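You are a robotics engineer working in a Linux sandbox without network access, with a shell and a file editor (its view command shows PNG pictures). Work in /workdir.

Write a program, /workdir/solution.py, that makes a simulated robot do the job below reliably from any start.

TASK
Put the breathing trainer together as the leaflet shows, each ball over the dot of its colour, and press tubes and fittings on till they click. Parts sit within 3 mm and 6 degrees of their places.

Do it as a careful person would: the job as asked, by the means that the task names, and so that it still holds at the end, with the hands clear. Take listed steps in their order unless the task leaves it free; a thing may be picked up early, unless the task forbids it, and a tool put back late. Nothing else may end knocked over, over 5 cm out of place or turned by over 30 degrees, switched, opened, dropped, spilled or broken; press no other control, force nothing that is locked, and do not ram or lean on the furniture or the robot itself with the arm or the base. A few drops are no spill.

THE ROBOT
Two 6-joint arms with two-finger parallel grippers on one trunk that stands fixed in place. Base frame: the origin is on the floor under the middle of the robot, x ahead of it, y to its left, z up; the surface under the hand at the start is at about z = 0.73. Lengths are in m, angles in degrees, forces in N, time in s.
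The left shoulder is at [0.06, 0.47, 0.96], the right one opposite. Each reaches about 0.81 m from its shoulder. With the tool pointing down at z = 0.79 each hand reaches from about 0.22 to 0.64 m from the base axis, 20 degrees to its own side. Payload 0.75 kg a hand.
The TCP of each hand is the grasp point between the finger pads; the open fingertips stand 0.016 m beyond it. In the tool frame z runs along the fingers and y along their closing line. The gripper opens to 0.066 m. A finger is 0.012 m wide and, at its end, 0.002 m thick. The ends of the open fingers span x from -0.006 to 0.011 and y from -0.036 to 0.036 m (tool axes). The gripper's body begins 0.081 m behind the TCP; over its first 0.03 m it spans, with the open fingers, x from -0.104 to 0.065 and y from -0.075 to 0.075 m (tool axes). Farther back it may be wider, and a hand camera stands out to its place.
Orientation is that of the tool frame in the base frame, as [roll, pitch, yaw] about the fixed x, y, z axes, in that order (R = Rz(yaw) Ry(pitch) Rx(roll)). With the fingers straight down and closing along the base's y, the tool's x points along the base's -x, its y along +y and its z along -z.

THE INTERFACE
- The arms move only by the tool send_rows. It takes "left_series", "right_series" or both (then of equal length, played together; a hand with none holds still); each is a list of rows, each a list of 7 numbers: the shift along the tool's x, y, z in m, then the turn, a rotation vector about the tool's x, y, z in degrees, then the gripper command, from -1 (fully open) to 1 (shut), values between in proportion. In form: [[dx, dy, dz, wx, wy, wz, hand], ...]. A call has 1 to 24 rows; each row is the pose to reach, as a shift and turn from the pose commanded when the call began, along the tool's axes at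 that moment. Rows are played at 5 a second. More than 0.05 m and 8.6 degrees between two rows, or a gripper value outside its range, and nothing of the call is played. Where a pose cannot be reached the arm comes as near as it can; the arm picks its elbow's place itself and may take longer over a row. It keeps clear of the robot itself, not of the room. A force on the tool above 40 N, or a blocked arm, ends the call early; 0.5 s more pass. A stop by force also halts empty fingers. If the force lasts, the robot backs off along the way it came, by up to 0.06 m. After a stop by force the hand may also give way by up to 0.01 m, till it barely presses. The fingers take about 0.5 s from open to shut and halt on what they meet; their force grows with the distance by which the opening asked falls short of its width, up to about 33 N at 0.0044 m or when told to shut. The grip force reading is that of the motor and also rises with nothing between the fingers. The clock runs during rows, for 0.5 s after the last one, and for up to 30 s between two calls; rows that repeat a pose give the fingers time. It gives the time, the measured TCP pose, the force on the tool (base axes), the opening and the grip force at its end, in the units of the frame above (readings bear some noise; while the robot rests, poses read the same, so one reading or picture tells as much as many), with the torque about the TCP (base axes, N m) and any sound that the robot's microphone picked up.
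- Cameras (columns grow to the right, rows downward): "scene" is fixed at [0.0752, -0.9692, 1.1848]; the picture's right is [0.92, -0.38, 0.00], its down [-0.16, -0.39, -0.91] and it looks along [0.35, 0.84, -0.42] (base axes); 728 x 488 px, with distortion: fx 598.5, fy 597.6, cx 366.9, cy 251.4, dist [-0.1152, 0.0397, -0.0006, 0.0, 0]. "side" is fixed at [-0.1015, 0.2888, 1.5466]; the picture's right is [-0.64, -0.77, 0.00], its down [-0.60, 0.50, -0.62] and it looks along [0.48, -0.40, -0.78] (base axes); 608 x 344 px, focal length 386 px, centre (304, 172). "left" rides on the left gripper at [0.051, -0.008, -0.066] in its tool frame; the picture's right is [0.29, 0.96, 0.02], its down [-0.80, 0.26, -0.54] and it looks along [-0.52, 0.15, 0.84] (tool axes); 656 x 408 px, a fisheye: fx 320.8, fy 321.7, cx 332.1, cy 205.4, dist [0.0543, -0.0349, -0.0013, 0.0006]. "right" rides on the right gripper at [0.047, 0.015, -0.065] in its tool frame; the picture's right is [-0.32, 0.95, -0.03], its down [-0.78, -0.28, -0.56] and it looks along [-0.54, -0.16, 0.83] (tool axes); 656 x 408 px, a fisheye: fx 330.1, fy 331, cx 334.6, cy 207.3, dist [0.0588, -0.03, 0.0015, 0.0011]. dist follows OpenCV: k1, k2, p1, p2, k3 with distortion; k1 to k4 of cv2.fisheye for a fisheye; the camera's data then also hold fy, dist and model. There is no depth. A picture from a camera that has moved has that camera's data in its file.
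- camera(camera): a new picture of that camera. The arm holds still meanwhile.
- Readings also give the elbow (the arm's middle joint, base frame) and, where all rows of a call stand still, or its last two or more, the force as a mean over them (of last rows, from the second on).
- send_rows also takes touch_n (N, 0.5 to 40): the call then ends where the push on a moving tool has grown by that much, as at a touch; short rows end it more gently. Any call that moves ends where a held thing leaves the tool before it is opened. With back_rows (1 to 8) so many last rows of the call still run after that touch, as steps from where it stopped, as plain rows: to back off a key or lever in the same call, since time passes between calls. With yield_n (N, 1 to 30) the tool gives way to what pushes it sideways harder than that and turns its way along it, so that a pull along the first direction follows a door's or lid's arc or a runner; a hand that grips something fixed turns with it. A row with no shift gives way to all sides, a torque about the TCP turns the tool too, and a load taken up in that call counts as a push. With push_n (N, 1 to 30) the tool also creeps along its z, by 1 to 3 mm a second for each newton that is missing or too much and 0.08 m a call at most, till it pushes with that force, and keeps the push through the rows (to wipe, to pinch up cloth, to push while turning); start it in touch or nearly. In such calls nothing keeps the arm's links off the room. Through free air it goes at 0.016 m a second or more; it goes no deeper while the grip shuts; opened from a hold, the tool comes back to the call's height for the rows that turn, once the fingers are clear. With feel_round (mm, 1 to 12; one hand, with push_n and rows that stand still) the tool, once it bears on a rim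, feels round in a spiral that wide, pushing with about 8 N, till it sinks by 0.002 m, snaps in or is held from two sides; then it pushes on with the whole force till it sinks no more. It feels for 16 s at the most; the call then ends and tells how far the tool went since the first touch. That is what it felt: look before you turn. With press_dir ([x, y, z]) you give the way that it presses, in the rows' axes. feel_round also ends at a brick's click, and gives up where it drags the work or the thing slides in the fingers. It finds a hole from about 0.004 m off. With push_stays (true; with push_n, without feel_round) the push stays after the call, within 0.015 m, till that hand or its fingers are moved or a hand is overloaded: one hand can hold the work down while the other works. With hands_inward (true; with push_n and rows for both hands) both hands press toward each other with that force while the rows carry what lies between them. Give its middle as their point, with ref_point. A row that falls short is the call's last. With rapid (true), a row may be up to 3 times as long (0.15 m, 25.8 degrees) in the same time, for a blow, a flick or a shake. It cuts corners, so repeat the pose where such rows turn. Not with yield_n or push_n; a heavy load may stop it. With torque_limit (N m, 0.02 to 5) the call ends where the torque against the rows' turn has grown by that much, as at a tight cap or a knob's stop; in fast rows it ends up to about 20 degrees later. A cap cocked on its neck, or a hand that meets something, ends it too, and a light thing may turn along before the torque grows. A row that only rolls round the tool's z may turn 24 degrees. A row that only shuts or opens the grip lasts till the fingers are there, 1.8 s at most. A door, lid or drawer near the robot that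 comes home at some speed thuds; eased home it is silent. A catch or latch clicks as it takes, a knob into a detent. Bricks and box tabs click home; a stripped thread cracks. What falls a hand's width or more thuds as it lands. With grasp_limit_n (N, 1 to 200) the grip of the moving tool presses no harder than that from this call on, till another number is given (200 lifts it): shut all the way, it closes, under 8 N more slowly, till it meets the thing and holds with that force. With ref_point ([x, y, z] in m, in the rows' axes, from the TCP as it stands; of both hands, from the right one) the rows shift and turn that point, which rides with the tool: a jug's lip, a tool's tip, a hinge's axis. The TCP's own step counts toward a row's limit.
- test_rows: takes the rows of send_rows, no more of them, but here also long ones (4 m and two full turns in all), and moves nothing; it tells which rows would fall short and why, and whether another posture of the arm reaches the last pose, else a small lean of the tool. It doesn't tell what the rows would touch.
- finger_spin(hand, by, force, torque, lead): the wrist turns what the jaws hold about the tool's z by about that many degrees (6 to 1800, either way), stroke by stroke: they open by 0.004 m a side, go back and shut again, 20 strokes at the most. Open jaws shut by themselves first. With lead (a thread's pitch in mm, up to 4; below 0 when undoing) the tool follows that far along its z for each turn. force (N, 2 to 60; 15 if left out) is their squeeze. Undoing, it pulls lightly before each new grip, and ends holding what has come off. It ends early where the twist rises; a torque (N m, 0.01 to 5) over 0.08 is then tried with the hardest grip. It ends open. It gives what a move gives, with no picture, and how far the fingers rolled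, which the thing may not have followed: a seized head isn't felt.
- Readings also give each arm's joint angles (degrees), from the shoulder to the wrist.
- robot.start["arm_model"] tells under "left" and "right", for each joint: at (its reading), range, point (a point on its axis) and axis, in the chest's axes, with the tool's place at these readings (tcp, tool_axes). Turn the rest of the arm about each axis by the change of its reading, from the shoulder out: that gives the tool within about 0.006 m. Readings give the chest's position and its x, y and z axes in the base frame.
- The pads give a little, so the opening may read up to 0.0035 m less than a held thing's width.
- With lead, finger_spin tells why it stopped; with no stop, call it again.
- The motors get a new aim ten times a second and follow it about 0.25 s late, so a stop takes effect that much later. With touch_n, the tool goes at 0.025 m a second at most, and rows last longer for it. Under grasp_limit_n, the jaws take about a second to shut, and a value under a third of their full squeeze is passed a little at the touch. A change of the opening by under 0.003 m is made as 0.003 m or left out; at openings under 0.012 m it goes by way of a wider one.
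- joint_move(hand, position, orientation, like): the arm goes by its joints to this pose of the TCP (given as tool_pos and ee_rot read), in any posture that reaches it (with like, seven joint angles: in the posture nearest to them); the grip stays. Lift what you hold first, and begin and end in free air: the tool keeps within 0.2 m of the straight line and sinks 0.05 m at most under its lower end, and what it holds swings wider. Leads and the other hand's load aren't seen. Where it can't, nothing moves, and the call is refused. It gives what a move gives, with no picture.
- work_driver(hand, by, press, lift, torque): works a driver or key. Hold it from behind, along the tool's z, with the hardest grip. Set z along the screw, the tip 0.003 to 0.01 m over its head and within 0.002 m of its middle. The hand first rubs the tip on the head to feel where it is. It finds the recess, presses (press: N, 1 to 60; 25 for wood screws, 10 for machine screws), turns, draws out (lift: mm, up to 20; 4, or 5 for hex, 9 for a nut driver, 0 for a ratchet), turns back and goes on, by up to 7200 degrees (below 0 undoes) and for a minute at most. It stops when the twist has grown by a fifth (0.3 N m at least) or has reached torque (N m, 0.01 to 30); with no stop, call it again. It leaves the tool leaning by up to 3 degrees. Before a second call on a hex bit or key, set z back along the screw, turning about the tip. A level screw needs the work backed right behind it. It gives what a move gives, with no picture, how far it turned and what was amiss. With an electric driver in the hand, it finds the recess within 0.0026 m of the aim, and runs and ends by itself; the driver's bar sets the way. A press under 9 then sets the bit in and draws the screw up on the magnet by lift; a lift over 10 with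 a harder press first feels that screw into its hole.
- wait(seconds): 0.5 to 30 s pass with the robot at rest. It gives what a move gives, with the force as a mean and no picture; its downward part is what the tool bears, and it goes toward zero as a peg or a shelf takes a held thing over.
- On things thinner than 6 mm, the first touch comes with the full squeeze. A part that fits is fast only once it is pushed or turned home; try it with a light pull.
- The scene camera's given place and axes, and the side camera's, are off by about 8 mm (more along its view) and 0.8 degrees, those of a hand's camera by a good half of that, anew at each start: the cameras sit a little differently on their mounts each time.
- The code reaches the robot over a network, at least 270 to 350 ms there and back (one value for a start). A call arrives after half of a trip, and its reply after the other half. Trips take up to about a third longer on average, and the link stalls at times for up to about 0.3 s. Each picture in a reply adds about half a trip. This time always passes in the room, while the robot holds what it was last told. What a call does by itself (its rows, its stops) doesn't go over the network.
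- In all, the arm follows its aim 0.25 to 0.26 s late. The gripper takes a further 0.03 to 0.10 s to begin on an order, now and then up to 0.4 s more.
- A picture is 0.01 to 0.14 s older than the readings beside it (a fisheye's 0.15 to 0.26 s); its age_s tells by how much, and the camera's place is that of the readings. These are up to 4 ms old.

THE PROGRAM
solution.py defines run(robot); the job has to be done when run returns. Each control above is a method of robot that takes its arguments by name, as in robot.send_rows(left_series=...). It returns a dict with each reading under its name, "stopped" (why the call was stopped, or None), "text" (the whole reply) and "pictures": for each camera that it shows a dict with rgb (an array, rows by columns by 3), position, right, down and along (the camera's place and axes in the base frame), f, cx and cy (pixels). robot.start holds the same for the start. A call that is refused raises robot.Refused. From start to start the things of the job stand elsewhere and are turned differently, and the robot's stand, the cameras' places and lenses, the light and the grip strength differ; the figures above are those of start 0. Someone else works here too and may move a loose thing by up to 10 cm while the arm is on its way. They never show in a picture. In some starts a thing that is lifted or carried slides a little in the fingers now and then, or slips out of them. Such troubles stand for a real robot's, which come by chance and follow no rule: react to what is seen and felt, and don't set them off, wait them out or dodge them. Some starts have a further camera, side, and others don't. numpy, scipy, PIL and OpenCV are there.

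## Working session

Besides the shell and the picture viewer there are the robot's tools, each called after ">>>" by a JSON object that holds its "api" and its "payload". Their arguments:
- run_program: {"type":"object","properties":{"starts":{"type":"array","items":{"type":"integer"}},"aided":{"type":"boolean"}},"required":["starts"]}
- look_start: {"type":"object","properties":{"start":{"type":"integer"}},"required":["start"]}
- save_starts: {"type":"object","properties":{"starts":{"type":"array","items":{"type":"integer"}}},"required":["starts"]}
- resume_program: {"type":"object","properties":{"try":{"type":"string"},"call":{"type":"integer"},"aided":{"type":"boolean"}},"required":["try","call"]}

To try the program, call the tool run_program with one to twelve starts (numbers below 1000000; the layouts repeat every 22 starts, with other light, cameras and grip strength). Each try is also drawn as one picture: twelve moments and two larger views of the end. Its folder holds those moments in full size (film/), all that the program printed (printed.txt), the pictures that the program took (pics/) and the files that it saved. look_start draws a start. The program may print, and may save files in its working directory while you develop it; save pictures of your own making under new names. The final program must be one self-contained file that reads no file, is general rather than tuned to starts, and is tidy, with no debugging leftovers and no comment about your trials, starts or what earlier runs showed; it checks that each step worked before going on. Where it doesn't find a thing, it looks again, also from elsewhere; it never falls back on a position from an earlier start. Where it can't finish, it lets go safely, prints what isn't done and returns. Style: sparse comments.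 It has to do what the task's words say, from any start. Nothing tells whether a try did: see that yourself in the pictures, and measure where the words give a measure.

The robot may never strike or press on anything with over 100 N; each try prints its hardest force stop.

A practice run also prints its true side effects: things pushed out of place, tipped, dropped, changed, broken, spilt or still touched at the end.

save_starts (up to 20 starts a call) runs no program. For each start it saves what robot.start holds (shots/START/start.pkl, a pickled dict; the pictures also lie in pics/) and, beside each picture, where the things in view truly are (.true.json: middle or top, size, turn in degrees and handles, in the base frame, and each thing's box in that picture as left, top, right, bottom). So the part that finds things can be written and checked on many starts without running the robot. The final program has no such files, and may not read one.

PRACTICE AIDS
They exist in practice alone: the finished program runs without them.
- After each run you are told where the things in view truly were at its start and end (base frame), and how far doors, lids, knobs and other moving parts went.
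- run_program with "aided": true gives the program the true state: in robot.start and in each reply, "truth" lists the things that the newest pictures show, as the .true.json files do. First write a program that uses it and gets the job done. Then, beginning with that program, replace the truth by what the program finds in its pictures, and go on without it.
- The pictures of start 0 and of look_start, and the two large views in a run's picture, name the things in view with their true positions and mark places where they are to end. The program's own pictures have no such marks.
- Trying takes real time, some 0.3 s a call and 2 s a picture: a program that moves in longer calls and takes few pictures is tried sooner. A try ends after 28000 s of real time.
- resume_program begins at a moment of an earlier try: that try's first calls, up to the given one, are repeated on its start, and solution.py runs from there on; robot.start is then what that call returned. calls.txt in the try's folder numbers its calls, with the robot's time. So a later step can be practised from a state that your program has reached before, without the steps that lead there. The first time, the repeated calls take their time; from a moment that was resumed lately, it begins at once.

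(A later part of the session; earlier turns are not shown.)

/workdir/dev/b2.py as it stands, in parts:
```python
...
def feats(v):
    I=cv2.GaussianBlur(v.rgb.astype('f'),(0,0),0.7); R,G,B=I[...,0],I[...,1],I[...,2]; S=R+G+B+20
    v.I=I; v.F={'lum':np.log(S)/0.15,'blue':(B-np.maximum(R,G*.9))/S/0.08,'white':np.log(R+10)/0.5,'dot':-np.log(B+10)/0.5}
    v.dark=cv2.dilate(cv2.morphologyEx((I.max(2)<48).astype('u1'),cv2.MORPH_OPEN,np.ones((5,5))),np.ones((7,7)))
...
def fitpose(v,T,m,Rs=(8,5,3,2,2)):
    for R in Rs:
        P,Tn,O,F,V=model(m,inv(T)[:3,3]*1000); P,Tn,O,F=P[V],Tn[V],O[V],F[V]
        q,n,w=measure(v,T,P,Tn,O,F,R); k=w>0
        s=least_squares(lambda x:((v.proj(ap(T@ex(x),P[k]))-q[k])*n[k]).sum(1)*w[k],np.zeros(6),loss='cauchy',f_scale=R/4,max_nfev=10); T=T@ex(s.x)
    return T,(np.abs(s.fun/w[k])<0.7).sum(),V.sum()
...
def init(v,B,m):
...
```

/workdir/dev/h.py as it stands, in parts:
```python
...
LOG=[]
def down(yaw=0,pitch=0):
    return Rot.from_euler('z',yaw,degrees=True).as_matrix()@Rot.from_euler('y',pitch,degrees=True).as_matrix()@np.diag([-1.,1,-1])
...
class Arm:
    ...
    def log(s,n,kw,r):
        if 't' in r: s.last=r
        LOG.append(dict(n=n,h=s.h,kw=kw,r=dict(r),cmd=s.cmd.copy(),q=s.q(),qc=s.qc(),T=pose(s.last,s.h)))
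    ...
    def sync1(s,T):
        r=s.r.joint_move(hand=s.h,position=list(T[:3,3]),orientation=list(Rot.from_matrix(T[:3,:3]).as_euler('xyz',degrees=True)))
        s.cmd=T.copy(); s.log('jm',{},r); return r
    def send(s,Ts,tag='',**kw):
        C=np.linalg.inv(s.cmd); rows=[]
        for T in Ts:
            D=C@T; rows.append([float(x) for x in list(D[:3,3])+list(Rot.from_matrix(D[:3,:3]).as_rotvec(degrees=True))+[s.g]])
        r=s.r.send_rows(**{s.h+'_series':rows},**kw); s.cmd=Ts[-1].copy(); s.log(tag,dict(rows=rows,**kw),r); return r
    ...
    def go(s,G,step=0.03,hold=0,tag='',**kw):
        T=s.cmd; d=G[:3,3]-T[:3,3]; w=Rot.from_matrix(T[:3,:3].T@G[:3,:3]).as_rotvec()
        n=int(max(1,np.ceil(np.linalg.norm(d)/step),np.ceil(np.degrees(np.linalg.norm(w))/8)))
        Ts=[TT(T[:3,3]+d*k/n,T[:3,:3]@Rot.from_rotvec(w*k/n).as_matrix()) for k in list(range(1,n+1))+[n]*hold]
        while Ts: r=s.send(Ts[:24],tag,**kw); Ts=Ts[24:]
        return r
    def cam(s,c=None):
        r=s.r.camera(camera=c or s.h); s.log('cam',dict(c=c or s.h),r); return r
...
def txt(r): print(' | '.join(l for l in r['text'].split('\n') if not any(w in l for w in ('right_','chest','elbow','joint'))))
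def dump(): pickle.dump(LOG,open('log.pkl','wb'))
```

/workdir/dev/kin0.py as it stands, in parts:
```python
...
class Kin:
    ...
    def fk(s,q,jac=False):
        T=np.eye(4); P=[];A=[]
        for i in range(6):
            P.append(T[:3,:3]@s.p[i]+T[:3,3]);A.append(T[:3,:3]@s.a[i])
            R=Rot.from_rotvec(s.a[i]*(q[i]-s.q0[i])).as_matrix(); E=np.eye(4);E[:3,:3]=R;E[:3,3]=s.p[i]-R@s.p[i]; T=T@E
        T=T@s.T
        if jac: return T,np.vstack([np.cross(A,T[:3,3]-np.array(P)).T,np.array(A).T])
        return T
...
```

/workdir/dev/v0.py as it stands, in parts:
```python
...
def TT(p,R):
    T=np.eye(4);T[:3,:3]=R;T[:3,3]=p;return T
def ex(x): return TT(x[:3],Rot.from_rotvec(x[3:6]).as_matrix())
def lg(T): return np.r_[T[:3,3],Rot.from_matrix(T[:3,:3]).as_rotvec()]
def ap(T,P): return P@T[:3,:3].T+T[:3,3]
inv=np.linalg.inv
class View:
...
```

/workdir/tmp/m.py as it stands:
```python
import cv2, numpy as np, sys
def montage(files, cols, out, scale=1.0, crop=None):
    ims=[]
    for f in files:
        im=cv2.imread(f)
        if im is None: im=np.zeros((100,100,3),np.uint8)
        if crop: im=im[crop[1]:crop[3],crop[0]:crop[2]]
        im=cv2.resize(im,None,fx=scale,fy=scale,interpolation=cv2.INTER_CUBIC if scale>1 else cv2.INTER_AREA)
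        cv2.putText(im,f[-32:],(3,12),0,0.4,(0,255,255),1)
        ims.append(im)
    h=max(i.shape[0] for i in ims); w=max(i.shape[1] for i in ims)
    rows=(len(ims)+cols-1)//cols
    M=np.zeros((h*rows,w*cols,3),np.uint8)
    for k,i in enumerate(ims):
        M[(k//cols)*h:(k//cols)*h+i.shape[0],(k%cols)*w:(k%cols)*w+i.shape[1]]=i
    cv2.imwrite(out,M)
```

View /workdir/tmp/a.png

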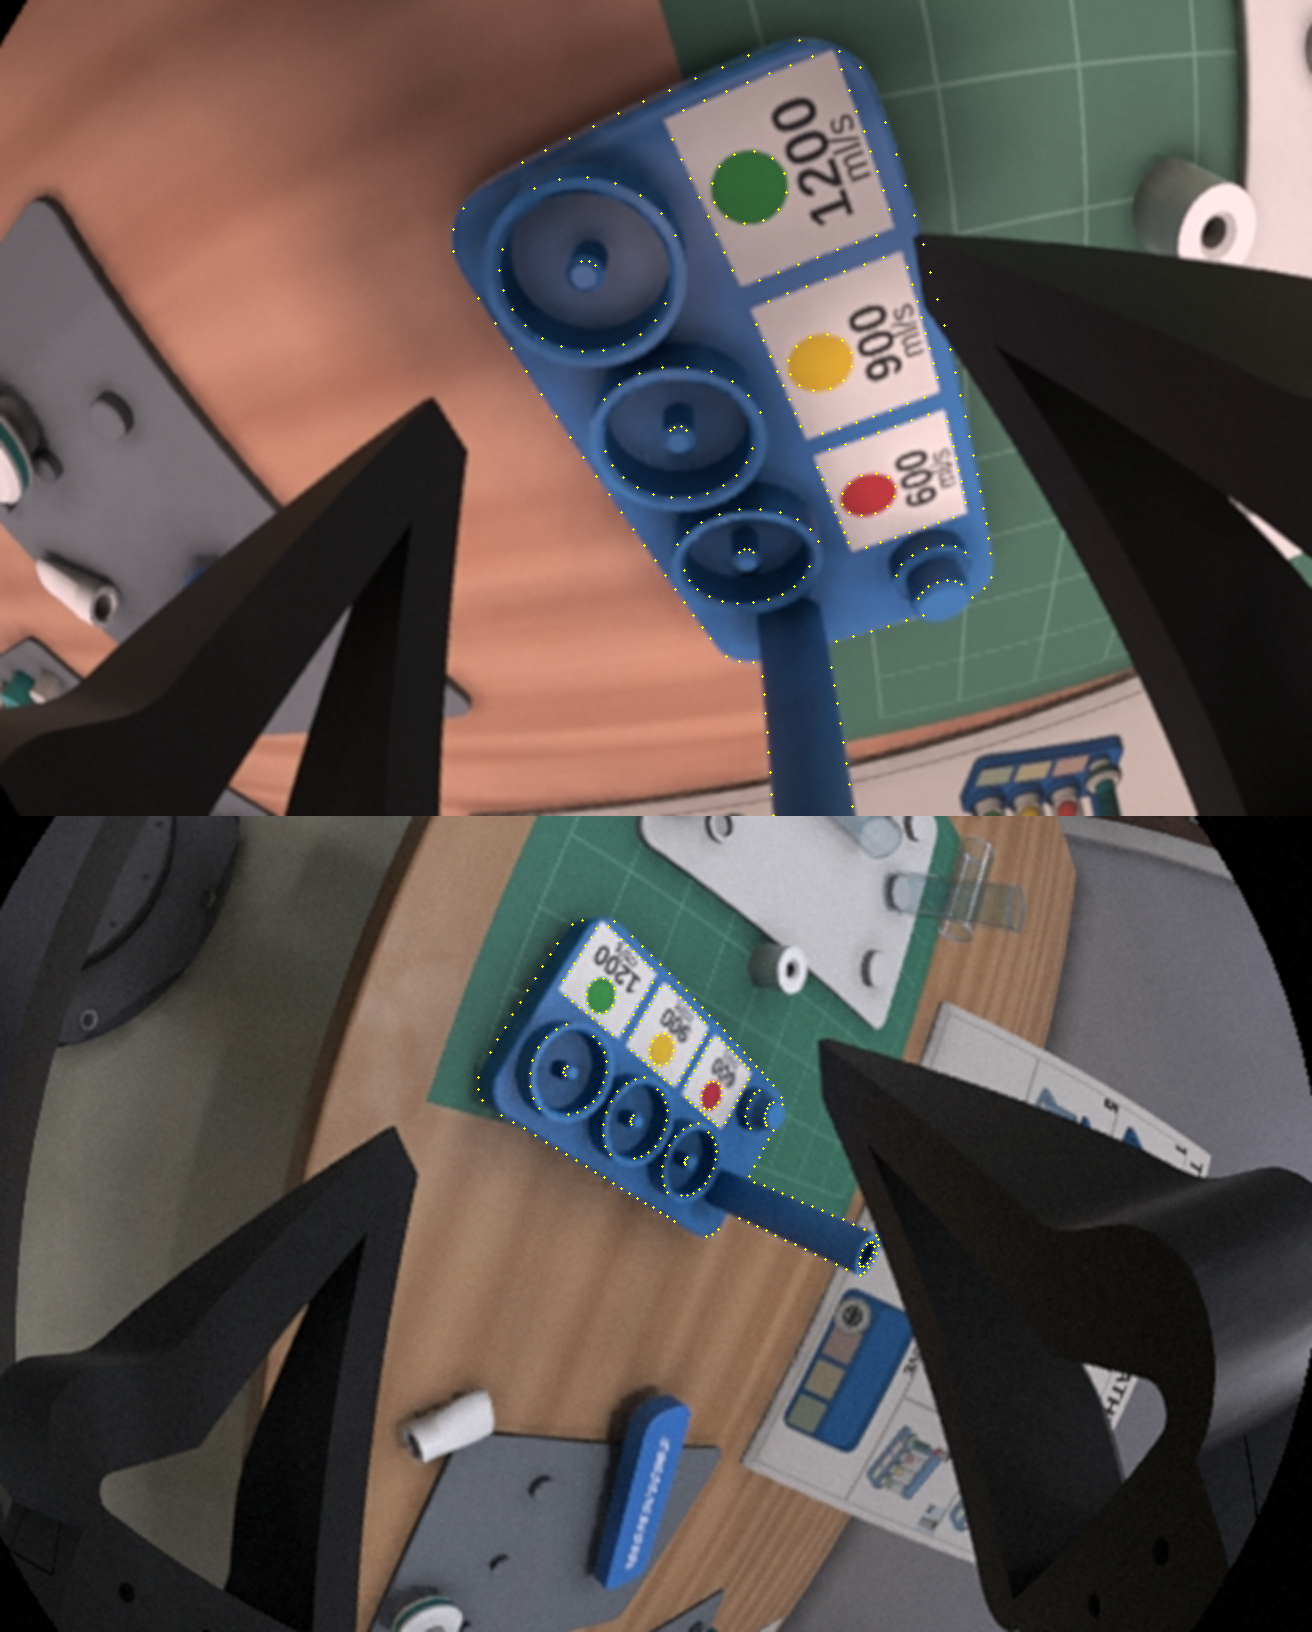

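```bash
cd /workdir/dev; cat > e1.py <<'E'
from b2 import *
from kin0 import Kin,pose,J
m=pickle.load(open('base_m.pkl','rb'))
out={}
for run,s,p,yaw,sc in(('007_start3',3,[0.418,-0.069,0.73],171,1.003),('007_start8',8,[0.375,-0.128,0.729],131,1.015)):
    B=TT(p,Rot.from_euler('z',yaw,degrees=True).as_matrix()); L=pickle.load(open('../runs/%s/log.pkl'%run,'rb')); ms={k:x*sc for k,x in m.items()}
    for i,e in enumerate(L):
        if e['n']!='cam': continue
        h=e['h']; v=View(e['r']['pictures'][h]); feats(v); T=init(v,B,ms)
        if T is None: continue
        T,n,N=fitpose(v,T,ms)
        if n>130 and n>.55*N: out.setdefault((s,h),[]).append(dict(B=B,T=T,q=e['q'],qc=e['qc'],qprev=L[i-2]['q'],read=e['T'],cam=v.T,n=n))
pickle.dump(out,open('e1.pkl','wb'))
E
python3 e1.py; cat > e2.py <<'E'
from v0 import *
from kin0 import Kin,pose,J
out=pickle.load(open('e1.pkl','rb'))
for (s,h),D in out.items():
    print(s,h,len(D))
    if s!=3: continue
    for d in D[3:16]:
        X=inv(d['read'])@d['cam']; true=d['B']@inv(d['T'])@inv(X)
        w=Rot.from_matrix(true[:3,:3]@d['read'][:3,:3].T).as_rotvec(degrees=True)
        print(np.degrees(d['q']).round(),(true[:3,3]-d['read'][:3,3])*1000,w,d['read'][:3,:3].T@w)
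E
python3 e2.py
```

```text
3 right 27
[50. 14. 89.  0. 78. 50.] [-2.67  1.01  5.69] [ 0.25 -1.66  1.2 ] [-0.23 -1.68 -1.17]
[50. 14. 89.  0. 79. 50.] [-3.68  1.42  5.25] [ 0.19 -1.95  1.17] [-0.16 -1.97 -1.13]
[ 65.   4. 131. 112. -11.  -7.] [-8.32  0.09  8.08] [-0.75 -0.96  1.21] [-0.05 -0.1  -1.71]
[ 49.  24.  93. -15.  50. -76.] [-1.84  0.97  6.98] [ 0.2  -0.69  1.73] [ 0.94 -0.12 -1.62]
[ 41.  34.  72.   0.  74. -74.] [ 0.97 -0.37  5.16] [ 0.05 -0.72  1.38] [ 0.67  0.25 -1.38]
[ 40.  12. 102.  12.  62. -10.] [-1.33 -2.06  5.32] [ 0.06 -1.18  1.35] [ 0.65 -0.63 -1.55]
[ 30.  20.  99.  25.  63. -33.] [-1.39 -4.03  3.45] [-0.18 -1.27  1.22] [ 0.89 -0.16 -1.52]
[ 69.  21.  97. -40.  69. -10.] [-5.74  3.98  6.65] [ 0.59 -0.51  1.88] [ 1.04 -1.37 -1.07]
[ 42.  26.  81.  -0.  74. -44.] [ 0.55 -0.83  5.63] [ 0.19 -0.8   1.41] [ 0.81 -0.24 -1.39]
[48. 29. 77. 12. 71. 70.] [-2.65  2.56  5.67] [-0.14 -1.75  1.11] [-0.41 -1.48 -1.39]
[29. 29. 95. 50. 62. 45.] [-1.33 -2.32  2.33] [-0.85 -1.12  1.13] [ 0.73 -1.   -1.33]
[54. 36. 71.  0. 74. 68.] [-3.33  4.15  5.89] [ 0.03 -1.52  1.33] [-0.38 -1.49 -1.31]
[  32.   29.   86.   17.   55. -121.] [ 1.46 -2.2   4.52] [-0.52 -0.79  1.51] [-0.2   0.51 -1.69]
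3 left 27
[50. 13. 90.  0. 78. 50.] [-2.55  5.    2.33] [ 0.88 -0.98  0.52] [-0.88 -0.98 -0.54]
[50. 13. 90.  0. 78. 50.] [-2.42  5.17  2.18] [ 0.84 -0.96  0.51] [-0.83 -0.96 -0.53]
[ 58.  42.  62.   7.  53. 119.] [-4.68 -1.64  0.33] [ 0.92 -0.63  0.41] [ 0.25 -1.16 -0.01]
[ 55.  31.  73.  -5.  67. -26.] [0.61 2.39 2.34] [ 0.35 -1.17  0.54] [-1.25  0.25 -0.4 ]
[ 50.  49.  47.   0.  71. -91.] [2.52 0.25 0.95] [-0.02 -0.52  0.53] [-0.35  0.49 -0.43]
[ 51.  18. 106.  49.  30.  38.] [-6.55  2.29 -1.54] [ 0.46  0.   -0.2 ] [-0.46 -0.06  0.17]
[53. 46. 50.  4. 83. -9.] [0.57 2.94 1.03] [ 0.6  -1.21  0.72] [-1.38 -0.09 -0.66]
[ 55.  47.  50.  -6.  77. -46.] [1.79 1.43 2.23] [ 0.04 -1.16  1.  ] [-1.12  0.44 -0.95]
[ 61.  31.  82. -16.  55.  -9.] [-0.28  0.89  2.19] [-0.15 -1.23  0.3 ] [-1.21 -0.33 -0.23]
[ 66.  26.  90. -25.  53.   2.] [-0.81  0.7   3.24] [-0.19 -1.26  0.17] [-1.21 -0.41 -0.15]
[ 57.  32.  68. -14.  69. -51.] [1.87 0.69 4.18] [ 0.13 -1.01  0.48] [-0.87  0.62 -0.37]
[ 48.  46.  48.  27.  70. 106.] [-3.32 -0.76  0.01] [ 1.51 -0.07  0.43] [-0.34 -1.44 -0.54]
[ 78.  38.  77. -36.  48. 143.] [-6.2  -2.95  2.47] [-0.14 -0.55  0.18] [ 0.47 -0.37 -0.07]
8 right 27
8 left 27
```

```bash
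cd /workdir/dev; cat > e3.py <<'E'
from v0 import *
from kin0 import Kin,pose,J
out=pickle.load(open('e1.pkl','rb'))
def grav(k,q):
    T=np.eye(4);P=[];A=[];C=[]
    for i in range(6):
        P.append(ap(T,k.p[i]));A.append(T[:3,:3]@k.a[i]); R=Rot.from_rotvec(k.a[i]*(q[i]-k.q0[i])).as_matrix(); T=T@TT(k.p[i]-R@k.p[i],R)
    E=T@k.T; P=np.array(P);A=np.array(A)
    C=[(1,0.8,(P[1]*.3+P[2]*.7)),(2,0.75,(P[2]*.4+P[4]*.6)),(5,0.9,ap(E,np.array([0,0,-.12])))]
    return np.array([sum(m*9.81*np.cross(c-P[i],[0,0,-1])@A[i] for j,m,c in C if j>=i) for i in range(6)])
for (s,h),D in out.items():
    k=Kin(pickle.load(open('../shots/%d/start.pkl'%s,'rb')),h); D=D[4:]
    for d in D: d['g']=grav(k,d['q']); d['dir']=np.sign(d['q']-d['qprev'])
    for name,use in(('off',[1,0,0,0,0]),('off+grav',[1,1,0,0,0]),('off+grav+back',[1,1,1,0,0]),('off+grav+base',[1,1,0,1,0]),('off+grav+sgn',[1,1,0,0,1]),('all',[1,1,1,1,1])):
        def res(x):
            r=[]
            for d in D:
                q=d['q']+x[6:12]*use[0]+x[12:18]*d['g']*use[1]+x[18:24]*d['dir']*use[2]+x[30:36]*np.tanh(d['g']*10)*use[4]
                C=ex(x[24:30]*use[3])@k.fk(q)@inv(d['read'])@d['cam']@ex(x[:6])
                Tb=inv(C)@d['B']@ex(np.r_[x[36:39],0,0,x[39]]); e=lg(inv(d['T'])@Tb); r.append(np.r_[e[:3]*1000,np.degrees(e[3:])*3])
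            return np.r_[np.concatenate(r),x[:6]*[200,200,200,60,60,60],x[6:36]*10,x[36:39]*1500,x[39]*100]
        o=least_squares(res,np.zeros(40)); r=o.fun[:6*len(D)].reshape(-1,6); x=o.x
        print(s,h,name,'rms',r.std(0)/[1,1,1,3,3,3])
        if name in('off+grav+back','all'): print('    mount',x[:3]*1000,np.degrees(x[3:6]),'off',np.degrees(x[6:12]),'grav',np.degrees(x[12:18]),'back',np.degrees(x[18:24]),'base',x[24:27]*1000,np.degrees(x[27:30]),'sg',np.degrees(x[30:36]))
E
python3 e3.py
```

```text
3 right off rms [0.45 0.33 0.54 0.1  0.19 0.07]
3 right off+grav rms [0.47 0.32 0.51 0.13 0.16 0.06]
3 right off+grav+back rms [0.46 0.32 0.5  0.12 0.16 0.06]
    mount [-0.17  1.55 -7.16] [-0.33  0.18  0.21] off [ 0.74 -0.08  0.07 -1.12 -0.57  0.05] grav [ 0.    0.02 -0.05  0.44  0.04 -0.  ] back [ 0.02  0.02  0.02 -0.03 -0.02  0.01] base [-0.  0. -0.] [0. 0. 0.] sg [ 0.  0. -0. -0. -0. -0.]
3 right off+grav+base rms [0.37 0.27 0.4  0.09 0.16 0.06]
3 right off+grav+sgn rms [0.48 0.32 0.5  0.13 0.16 0.06]
3 right all rms [0.34 0.24 0.39 0.09 0.15 0.06]
    mount [-0.32  1.59 -7.11] [-0.39  0.13  0.13] off [ 0.49 -0.    0.03 -1.26 -0.55 -0.3 ] grav [-0.    0.   -0.14 -0.07  0.06 -0.  ] back [ 0.    0.03  0.03 -0.03 -0.01  0.  ] base [-10.93  -2.72   0.25] [-0.04  0.48  0.19] sg [-0.   -0.    0.03  0.01 -0.01 -0.02]
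3 left off rms [0.54 0.61 0.39 0.16 0.12 0.1 ]
3 left off+grav rms [0.5  0.55 0.42 0.16 0.13 0.09]
3 left off+grav+back rms [0.48 0.54 0.44 0.16 0.12 0.09]
    mount [ 2.4  -0.51 -2.4 ] [-0.25  0.16 -0.01] off [ 0.52 -0.12  0.35 -1.28 -0.01  1.18] grav [-0.    0.01 -0.07  0.36 -0.17  0.01] back [-0.01 -0.01 -0.04 -0.01  0.   -0.02] base [ 0. -0.  0.] [-0.  0.  0.] sg [-0.  0.  0.  0. -0.  0.]
3 left off+grav+base rms [0.35 0.42 0.36 0.15 0.13 0.09]
3 left off+grav+sgn rms [0.51 0.51 0.41 0.17 0.13 0.09]
3 left all rms [0.31 0.43 0.36 0.15 0.12 0.09]
    mount [ 2.38  0.42 -3.58] [-0.35  0.22  0.06] off [ 0.21 -0.68  0.31 -1.49  0.13  0.8 ] grav [ 0.    0.05 -0.1  -0.07 -0.22  0.02] back [-0.01 -0.03 -0.03 -0.02 -0.01 -0.02] base [-13.56   0.63  -4.58] [0.26 0.7  0.15] sg [ 0.   -0.68  0.31 -0.02  0.01  0.16]
8 right off rms [0.29 0.32 0.48 0.17 0.1  0.06]
8 right off+grav rms [0.27 0.29 0.44 0.18 0.09 0.05]
8 right off+grav+back rms [0.26 0.28 0.45 0.18 0.09 0.05]
    mount [-4.03  3.69 -4.3 ] [-0.   -0.29  0.03] off [ 0.6   0.6  -0.38 -1.4   0.14  1.8 ] grav [-0.   -0.03 -0.03  0.18  0.09 -0.  ] back [-0.    0.   -0.   -0.01 -0.    0.  ] base [-0.  0.  0.] [0. 0. 0.] sg [-0.  0.  0. -0.  0. -0.]
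8 right off+grav+base rms [0.26 0.31 0.3  0.15 0.09 0.05]
8 right off+grav+sgn rms [0.27 0.29 0.44 0.17 0.09 0.06]
8 right all rms [0.25 0.3  0.3  0.15 0.09 0.05]
    mount [-4.15  4.05 -5.06] [-0.06 -0.31 -0.01] off [ 0.47 -0.01 -0.05 -1.53  0.27  1.57] grav [-0.   -0.   -0.09 -0.11 -0.19  0.  ] back [ 0.   -0.01 -0.01 -0.    0.   -0.  ] base [-7.25 -1.55 -1.8 ] [-0.05  0.4   0.27] sg [ 0.   -0.01 -0.05  0.02  0.04  0.04]
8 left off rms [1.04 0.76 0.54 0.12 0.17 0.11]
8 left off+grav rms [0.83 0.64 0.55 0.11 0.18 0.11]
8 left off+grav+back rms [0.76 0.61 0.47 0.11 0.17 0.1 ]
    mount [ 0.11 -1.29 -6.27] [-0.07 -0.05 -0.04] off [-0.1   0.27  0.34 -0.5   2.23 -0.56] grav [ 0.   -0.01 -0.27  0.43 -1.23 -0.  ] back [ 0.02 -0.04 -0.06 -0.   -0.05 -0.02] base [ 0. -0.  0.] [ 0.  0. -0.] sg [-0. -0. -0. -0.  0. -0.]
8 left off+grav+base rms [0.53 0.41 0.51 0.13 0.12 0.1 ]
8 left off+grav+sgn rms [0.74 0.54 0.54 0.12 0.16 0.11]
8 left all rms [0.51 0.4  0.46 0.13 0.1  0.09]
    mount [-0.19 -1.04 -6.48] [-0.17  0.08  0.09] off [ 0.05 -0.44  0.52 -0.75  2.3  -1.05] grav [-0.    0.04 -0.5  -0.44  0.19  0.04] back [ 0.01 -0.03 -0.03 -0.   -0.02 -0.01] base [-14.91   8.99  -2.86] [0.58 0.98 0.38] sg [ 0.   -0.44  0.52  0.05 -0.24  0.45]
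```

```bash
cd /workdir
cat > dev/x3.py <<'E'
def Rz(a): return Rot.from_euler('z',a,degrees=True).as_matrix()
def Ry(a): return Rot.from_euler('y',a,degrees=True).as_matrix()
def Rx(a): return Rot.from_euler('x',a,degrees=True).as_matrix()
def run(robot):
    tr=lambda n:[x for x in robot.start['truth'] if n in x['name']]
    R=Arm(robot,'right'); L=Arm(robot,'left')
    def grip(a,g): a.g=g; a.send([a.cmd]*5)
    def S(a,T):
        try: a.sync1(T)
        except robot.Refused as e: print('refused',T[:3,3],e)
    S(L,TT([0.30,0.06,1.0],Rx(-60)@down(-90)))
    for yaw in (0,45,90,180-45,-90):
        S(R,TT([0.30,-0.16,0.93],down(yaw))); L.cam()
    S(L,TT([0.30,0.02,0.87],Rx(-85)@down(-90)))
    def show():
        for yaw,tilt in ((0,0),(0,60),(90,60),(90,0)):
            S(R,TT([0.30,-0.085,0.93],Rx(tilt)@down(yaw))); L.cam()
        R.cam()
    for name,dz in (('head',0.016),('filter',0.018),('neck',0.010),('mouth',0.012)):
        t=tr(name)[0]; c=np.array(t['centre']); yaw=t['yaw']+(90 if name in('neck','mouth') else 0); yaw=(yaw+90)%180-90
        if name=='filter': yaw=0
        S(R,TT(c+[0,0,0.1],down(yaw))); R.go(TT(c+[0,0,0.05],down(yaw))); R.cam()
        R.go(TT(c+[0,0,dz-0.004],down(yaw)),step=0.01); R.cam(); grip(R,1); print(name,R.last['right_finger_gap'],R.last['right_gripper_force']); R.cam()
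        R.go(TT(c+[0,0,0.15],down(yaw))); show()
        S(R,TT(c+[0,0,0.15],down(yaw))); R.go(TT(c+[0,0,dz-0.002],down(yaw)),step=0.015); grip(R,-1); R.go(TT(c+[0,0,0.15],down(yaw)))
    S(L,TT([0.30,0.3,1.0],down()))
    t=tr('base')[0]; p=np.array(t['centre'])+Rz(t['yaw'])@[-0.065,0.019,0.045]
    S(R,TT(p+[0,0,0.08],down(30))); R.go(TT(p,down(30)),step=0.01); grip(R,1); print('post',R.last['right_finger_gap'])
    R.go(TT(p+[0,0,0.05],down(30))); R.cam('scene'); print([x for x in LOG[-1]['r']['truth'] if 'base' in x['name']]); r=robot.wait(seconds=1); txt(r)
    R.go(TT(p+[-0.04,0.06,0.05],down(90))); R.go(TT(p+[-0.04,0.06,0.0],down(90)),step=0.005); grip(R,-1); R.go(TT(p+[-0.04,0.06,0.1],down(90)))
    dump()
E
cat dev/kin0.py dev/h.py dev/x3.py > solution.py; python3 -m py_compile solution.py
```

```text
(no output)
```

>>> {"api": "run_program", "payload": {"starts": [8], "aided": true}}

```text
start 8: the program ran to its end; ended at 174 s after 107 calls; force stops 0; side effects: none; picture: runs/008_start8/film.png
truly, at the start (base frame, m): breathing trainer base middle [0.375, -0.128, 0.785], turned 131.0 degrees; ball seat middle [0.257, 0.166, 0.739], turned -123.0 degrees; red ball middle [0.423, 0.181, 0.746], turned 79.0 degrees; ball seat middle [0.351, 0.196, 0.745], turned -47.0 degrees; yellow ball middle [0.304, 0.007, 0.74], turned -149.0 degrees; ball seat middle [0.396, 0.037, 0.745], turned 88.0 degrees; green ball middle [0.407, 0.228, 0.74], turned 151.0 degrees; clear tube middle [0.521, 0.236, 0.746], turned 74.0 degrees; clear tube middle [0.431, 0.111, 0.751], turned 158.0 degrees; clear tube middle [0.476, 0.044, 0.782], turned 26.0 degrees; trainer head middle [0.406, -0.353, 0.746], turned 83.0 degrees; round filter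 middle [0.315, -0.268, 0.753], turned -124.0 degrees; ribbed neck middle [0.33, -0.355, 0.746], turned -111.0 degrees; flat mouthpiece middle [0.251, -0.404, 0.746], turned 84.0 degrees; white tube board middle [0.399, 0.117, 0.736], turned -97.0 degrees; grey fittings board middle [0.34, -0.35, 0.735], turned -97.0 degrees
truly, at the end (base frame, m): breathing trainer base middle [0.297, -0.126, 0.785], turned -169.0 degrees; ball seat middle [0.257, 0.166, 0.739], turned -123.0 degrees; red ball middle [0.423, 0.181, 0.746], turned 79.0 degrees; ball seat middle [0.351, 0.196, 0.745], turned -47.0 degrees; yellow ball middle [0.304, 0.007, 0.74], turned -149.0 degrees; ball seat middle [0.396, 0.037, 0.745], turned 88.0 degrees; green ball middle [0.407, 0.228, 0.74], turned 151.0 degrees; clear tube middle [0.521, 0.236, 0.746], turned 74.0 degrees; clear tube middle [0.431, 0.111, 0.751], turned 158.0 degrees; clear tube middle [0.476, 0.044, 0.782], turned 26.0 degrees; trainer head middle [0.404, -0.353, 0.746], turned 83.0 degrees; round filter middle [0.313, -0.267, 0.753], turned -124.0 degrees; ribbed neck middle [0.328, -0.355, 0.746], turned -176.0 degrees; flat mouthpiece middle [0.25, -0.401, 0.743], turned 75.0 degrees; breathing trainer leaflet middle [0.626, -0.183, 0.862], turned -100.0 degrees; grey fittings board middle [0.34, -0.35, 0.735], turned -97.0 degrees
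head 0.0385 32.9
filter 0.0396 32.9
neck 0.0645 32.5
mouth 0.0233 32.9
post 0.0198
[{'name': 'breathing trainer base', 'centre': [0.368, -0.135, 0.816], 'size': [0.17, 0.093, 0.112], 'yaw': 131.0, 'tilt': 2, 'foot_top_z': [0.758, 0.875]}]
t: 164.2 | left_tool_pos: [0.298, 0.301, 0.9897] | left_ee_rot: [178.9, -1.4, 179.7] | left_ft_force: [-0.2, -1.5, -3.0] | left_mean force: [0.66, -0.42, -2.85] | left_wrist_torque: [-0.04, -0.14, -0.02] | left_finger_gap: 0.066 | left_gripper_force: 0.1
```

```bash
cd /workdir/tmp; python3 -c "
from m import *
import glob
f=sorted(glob.glob('../runs/008_start8/pics/*left.png'))[1:]
print(len(f))
montage(f[:5]+[glob.glob('../runs/008_start8/pics/*scene.png')[-1]],3,'a.png',0.9)
montage(f[5:],4,'b.png',1.4,(170,0,490,260))
"
```

```text
21
```

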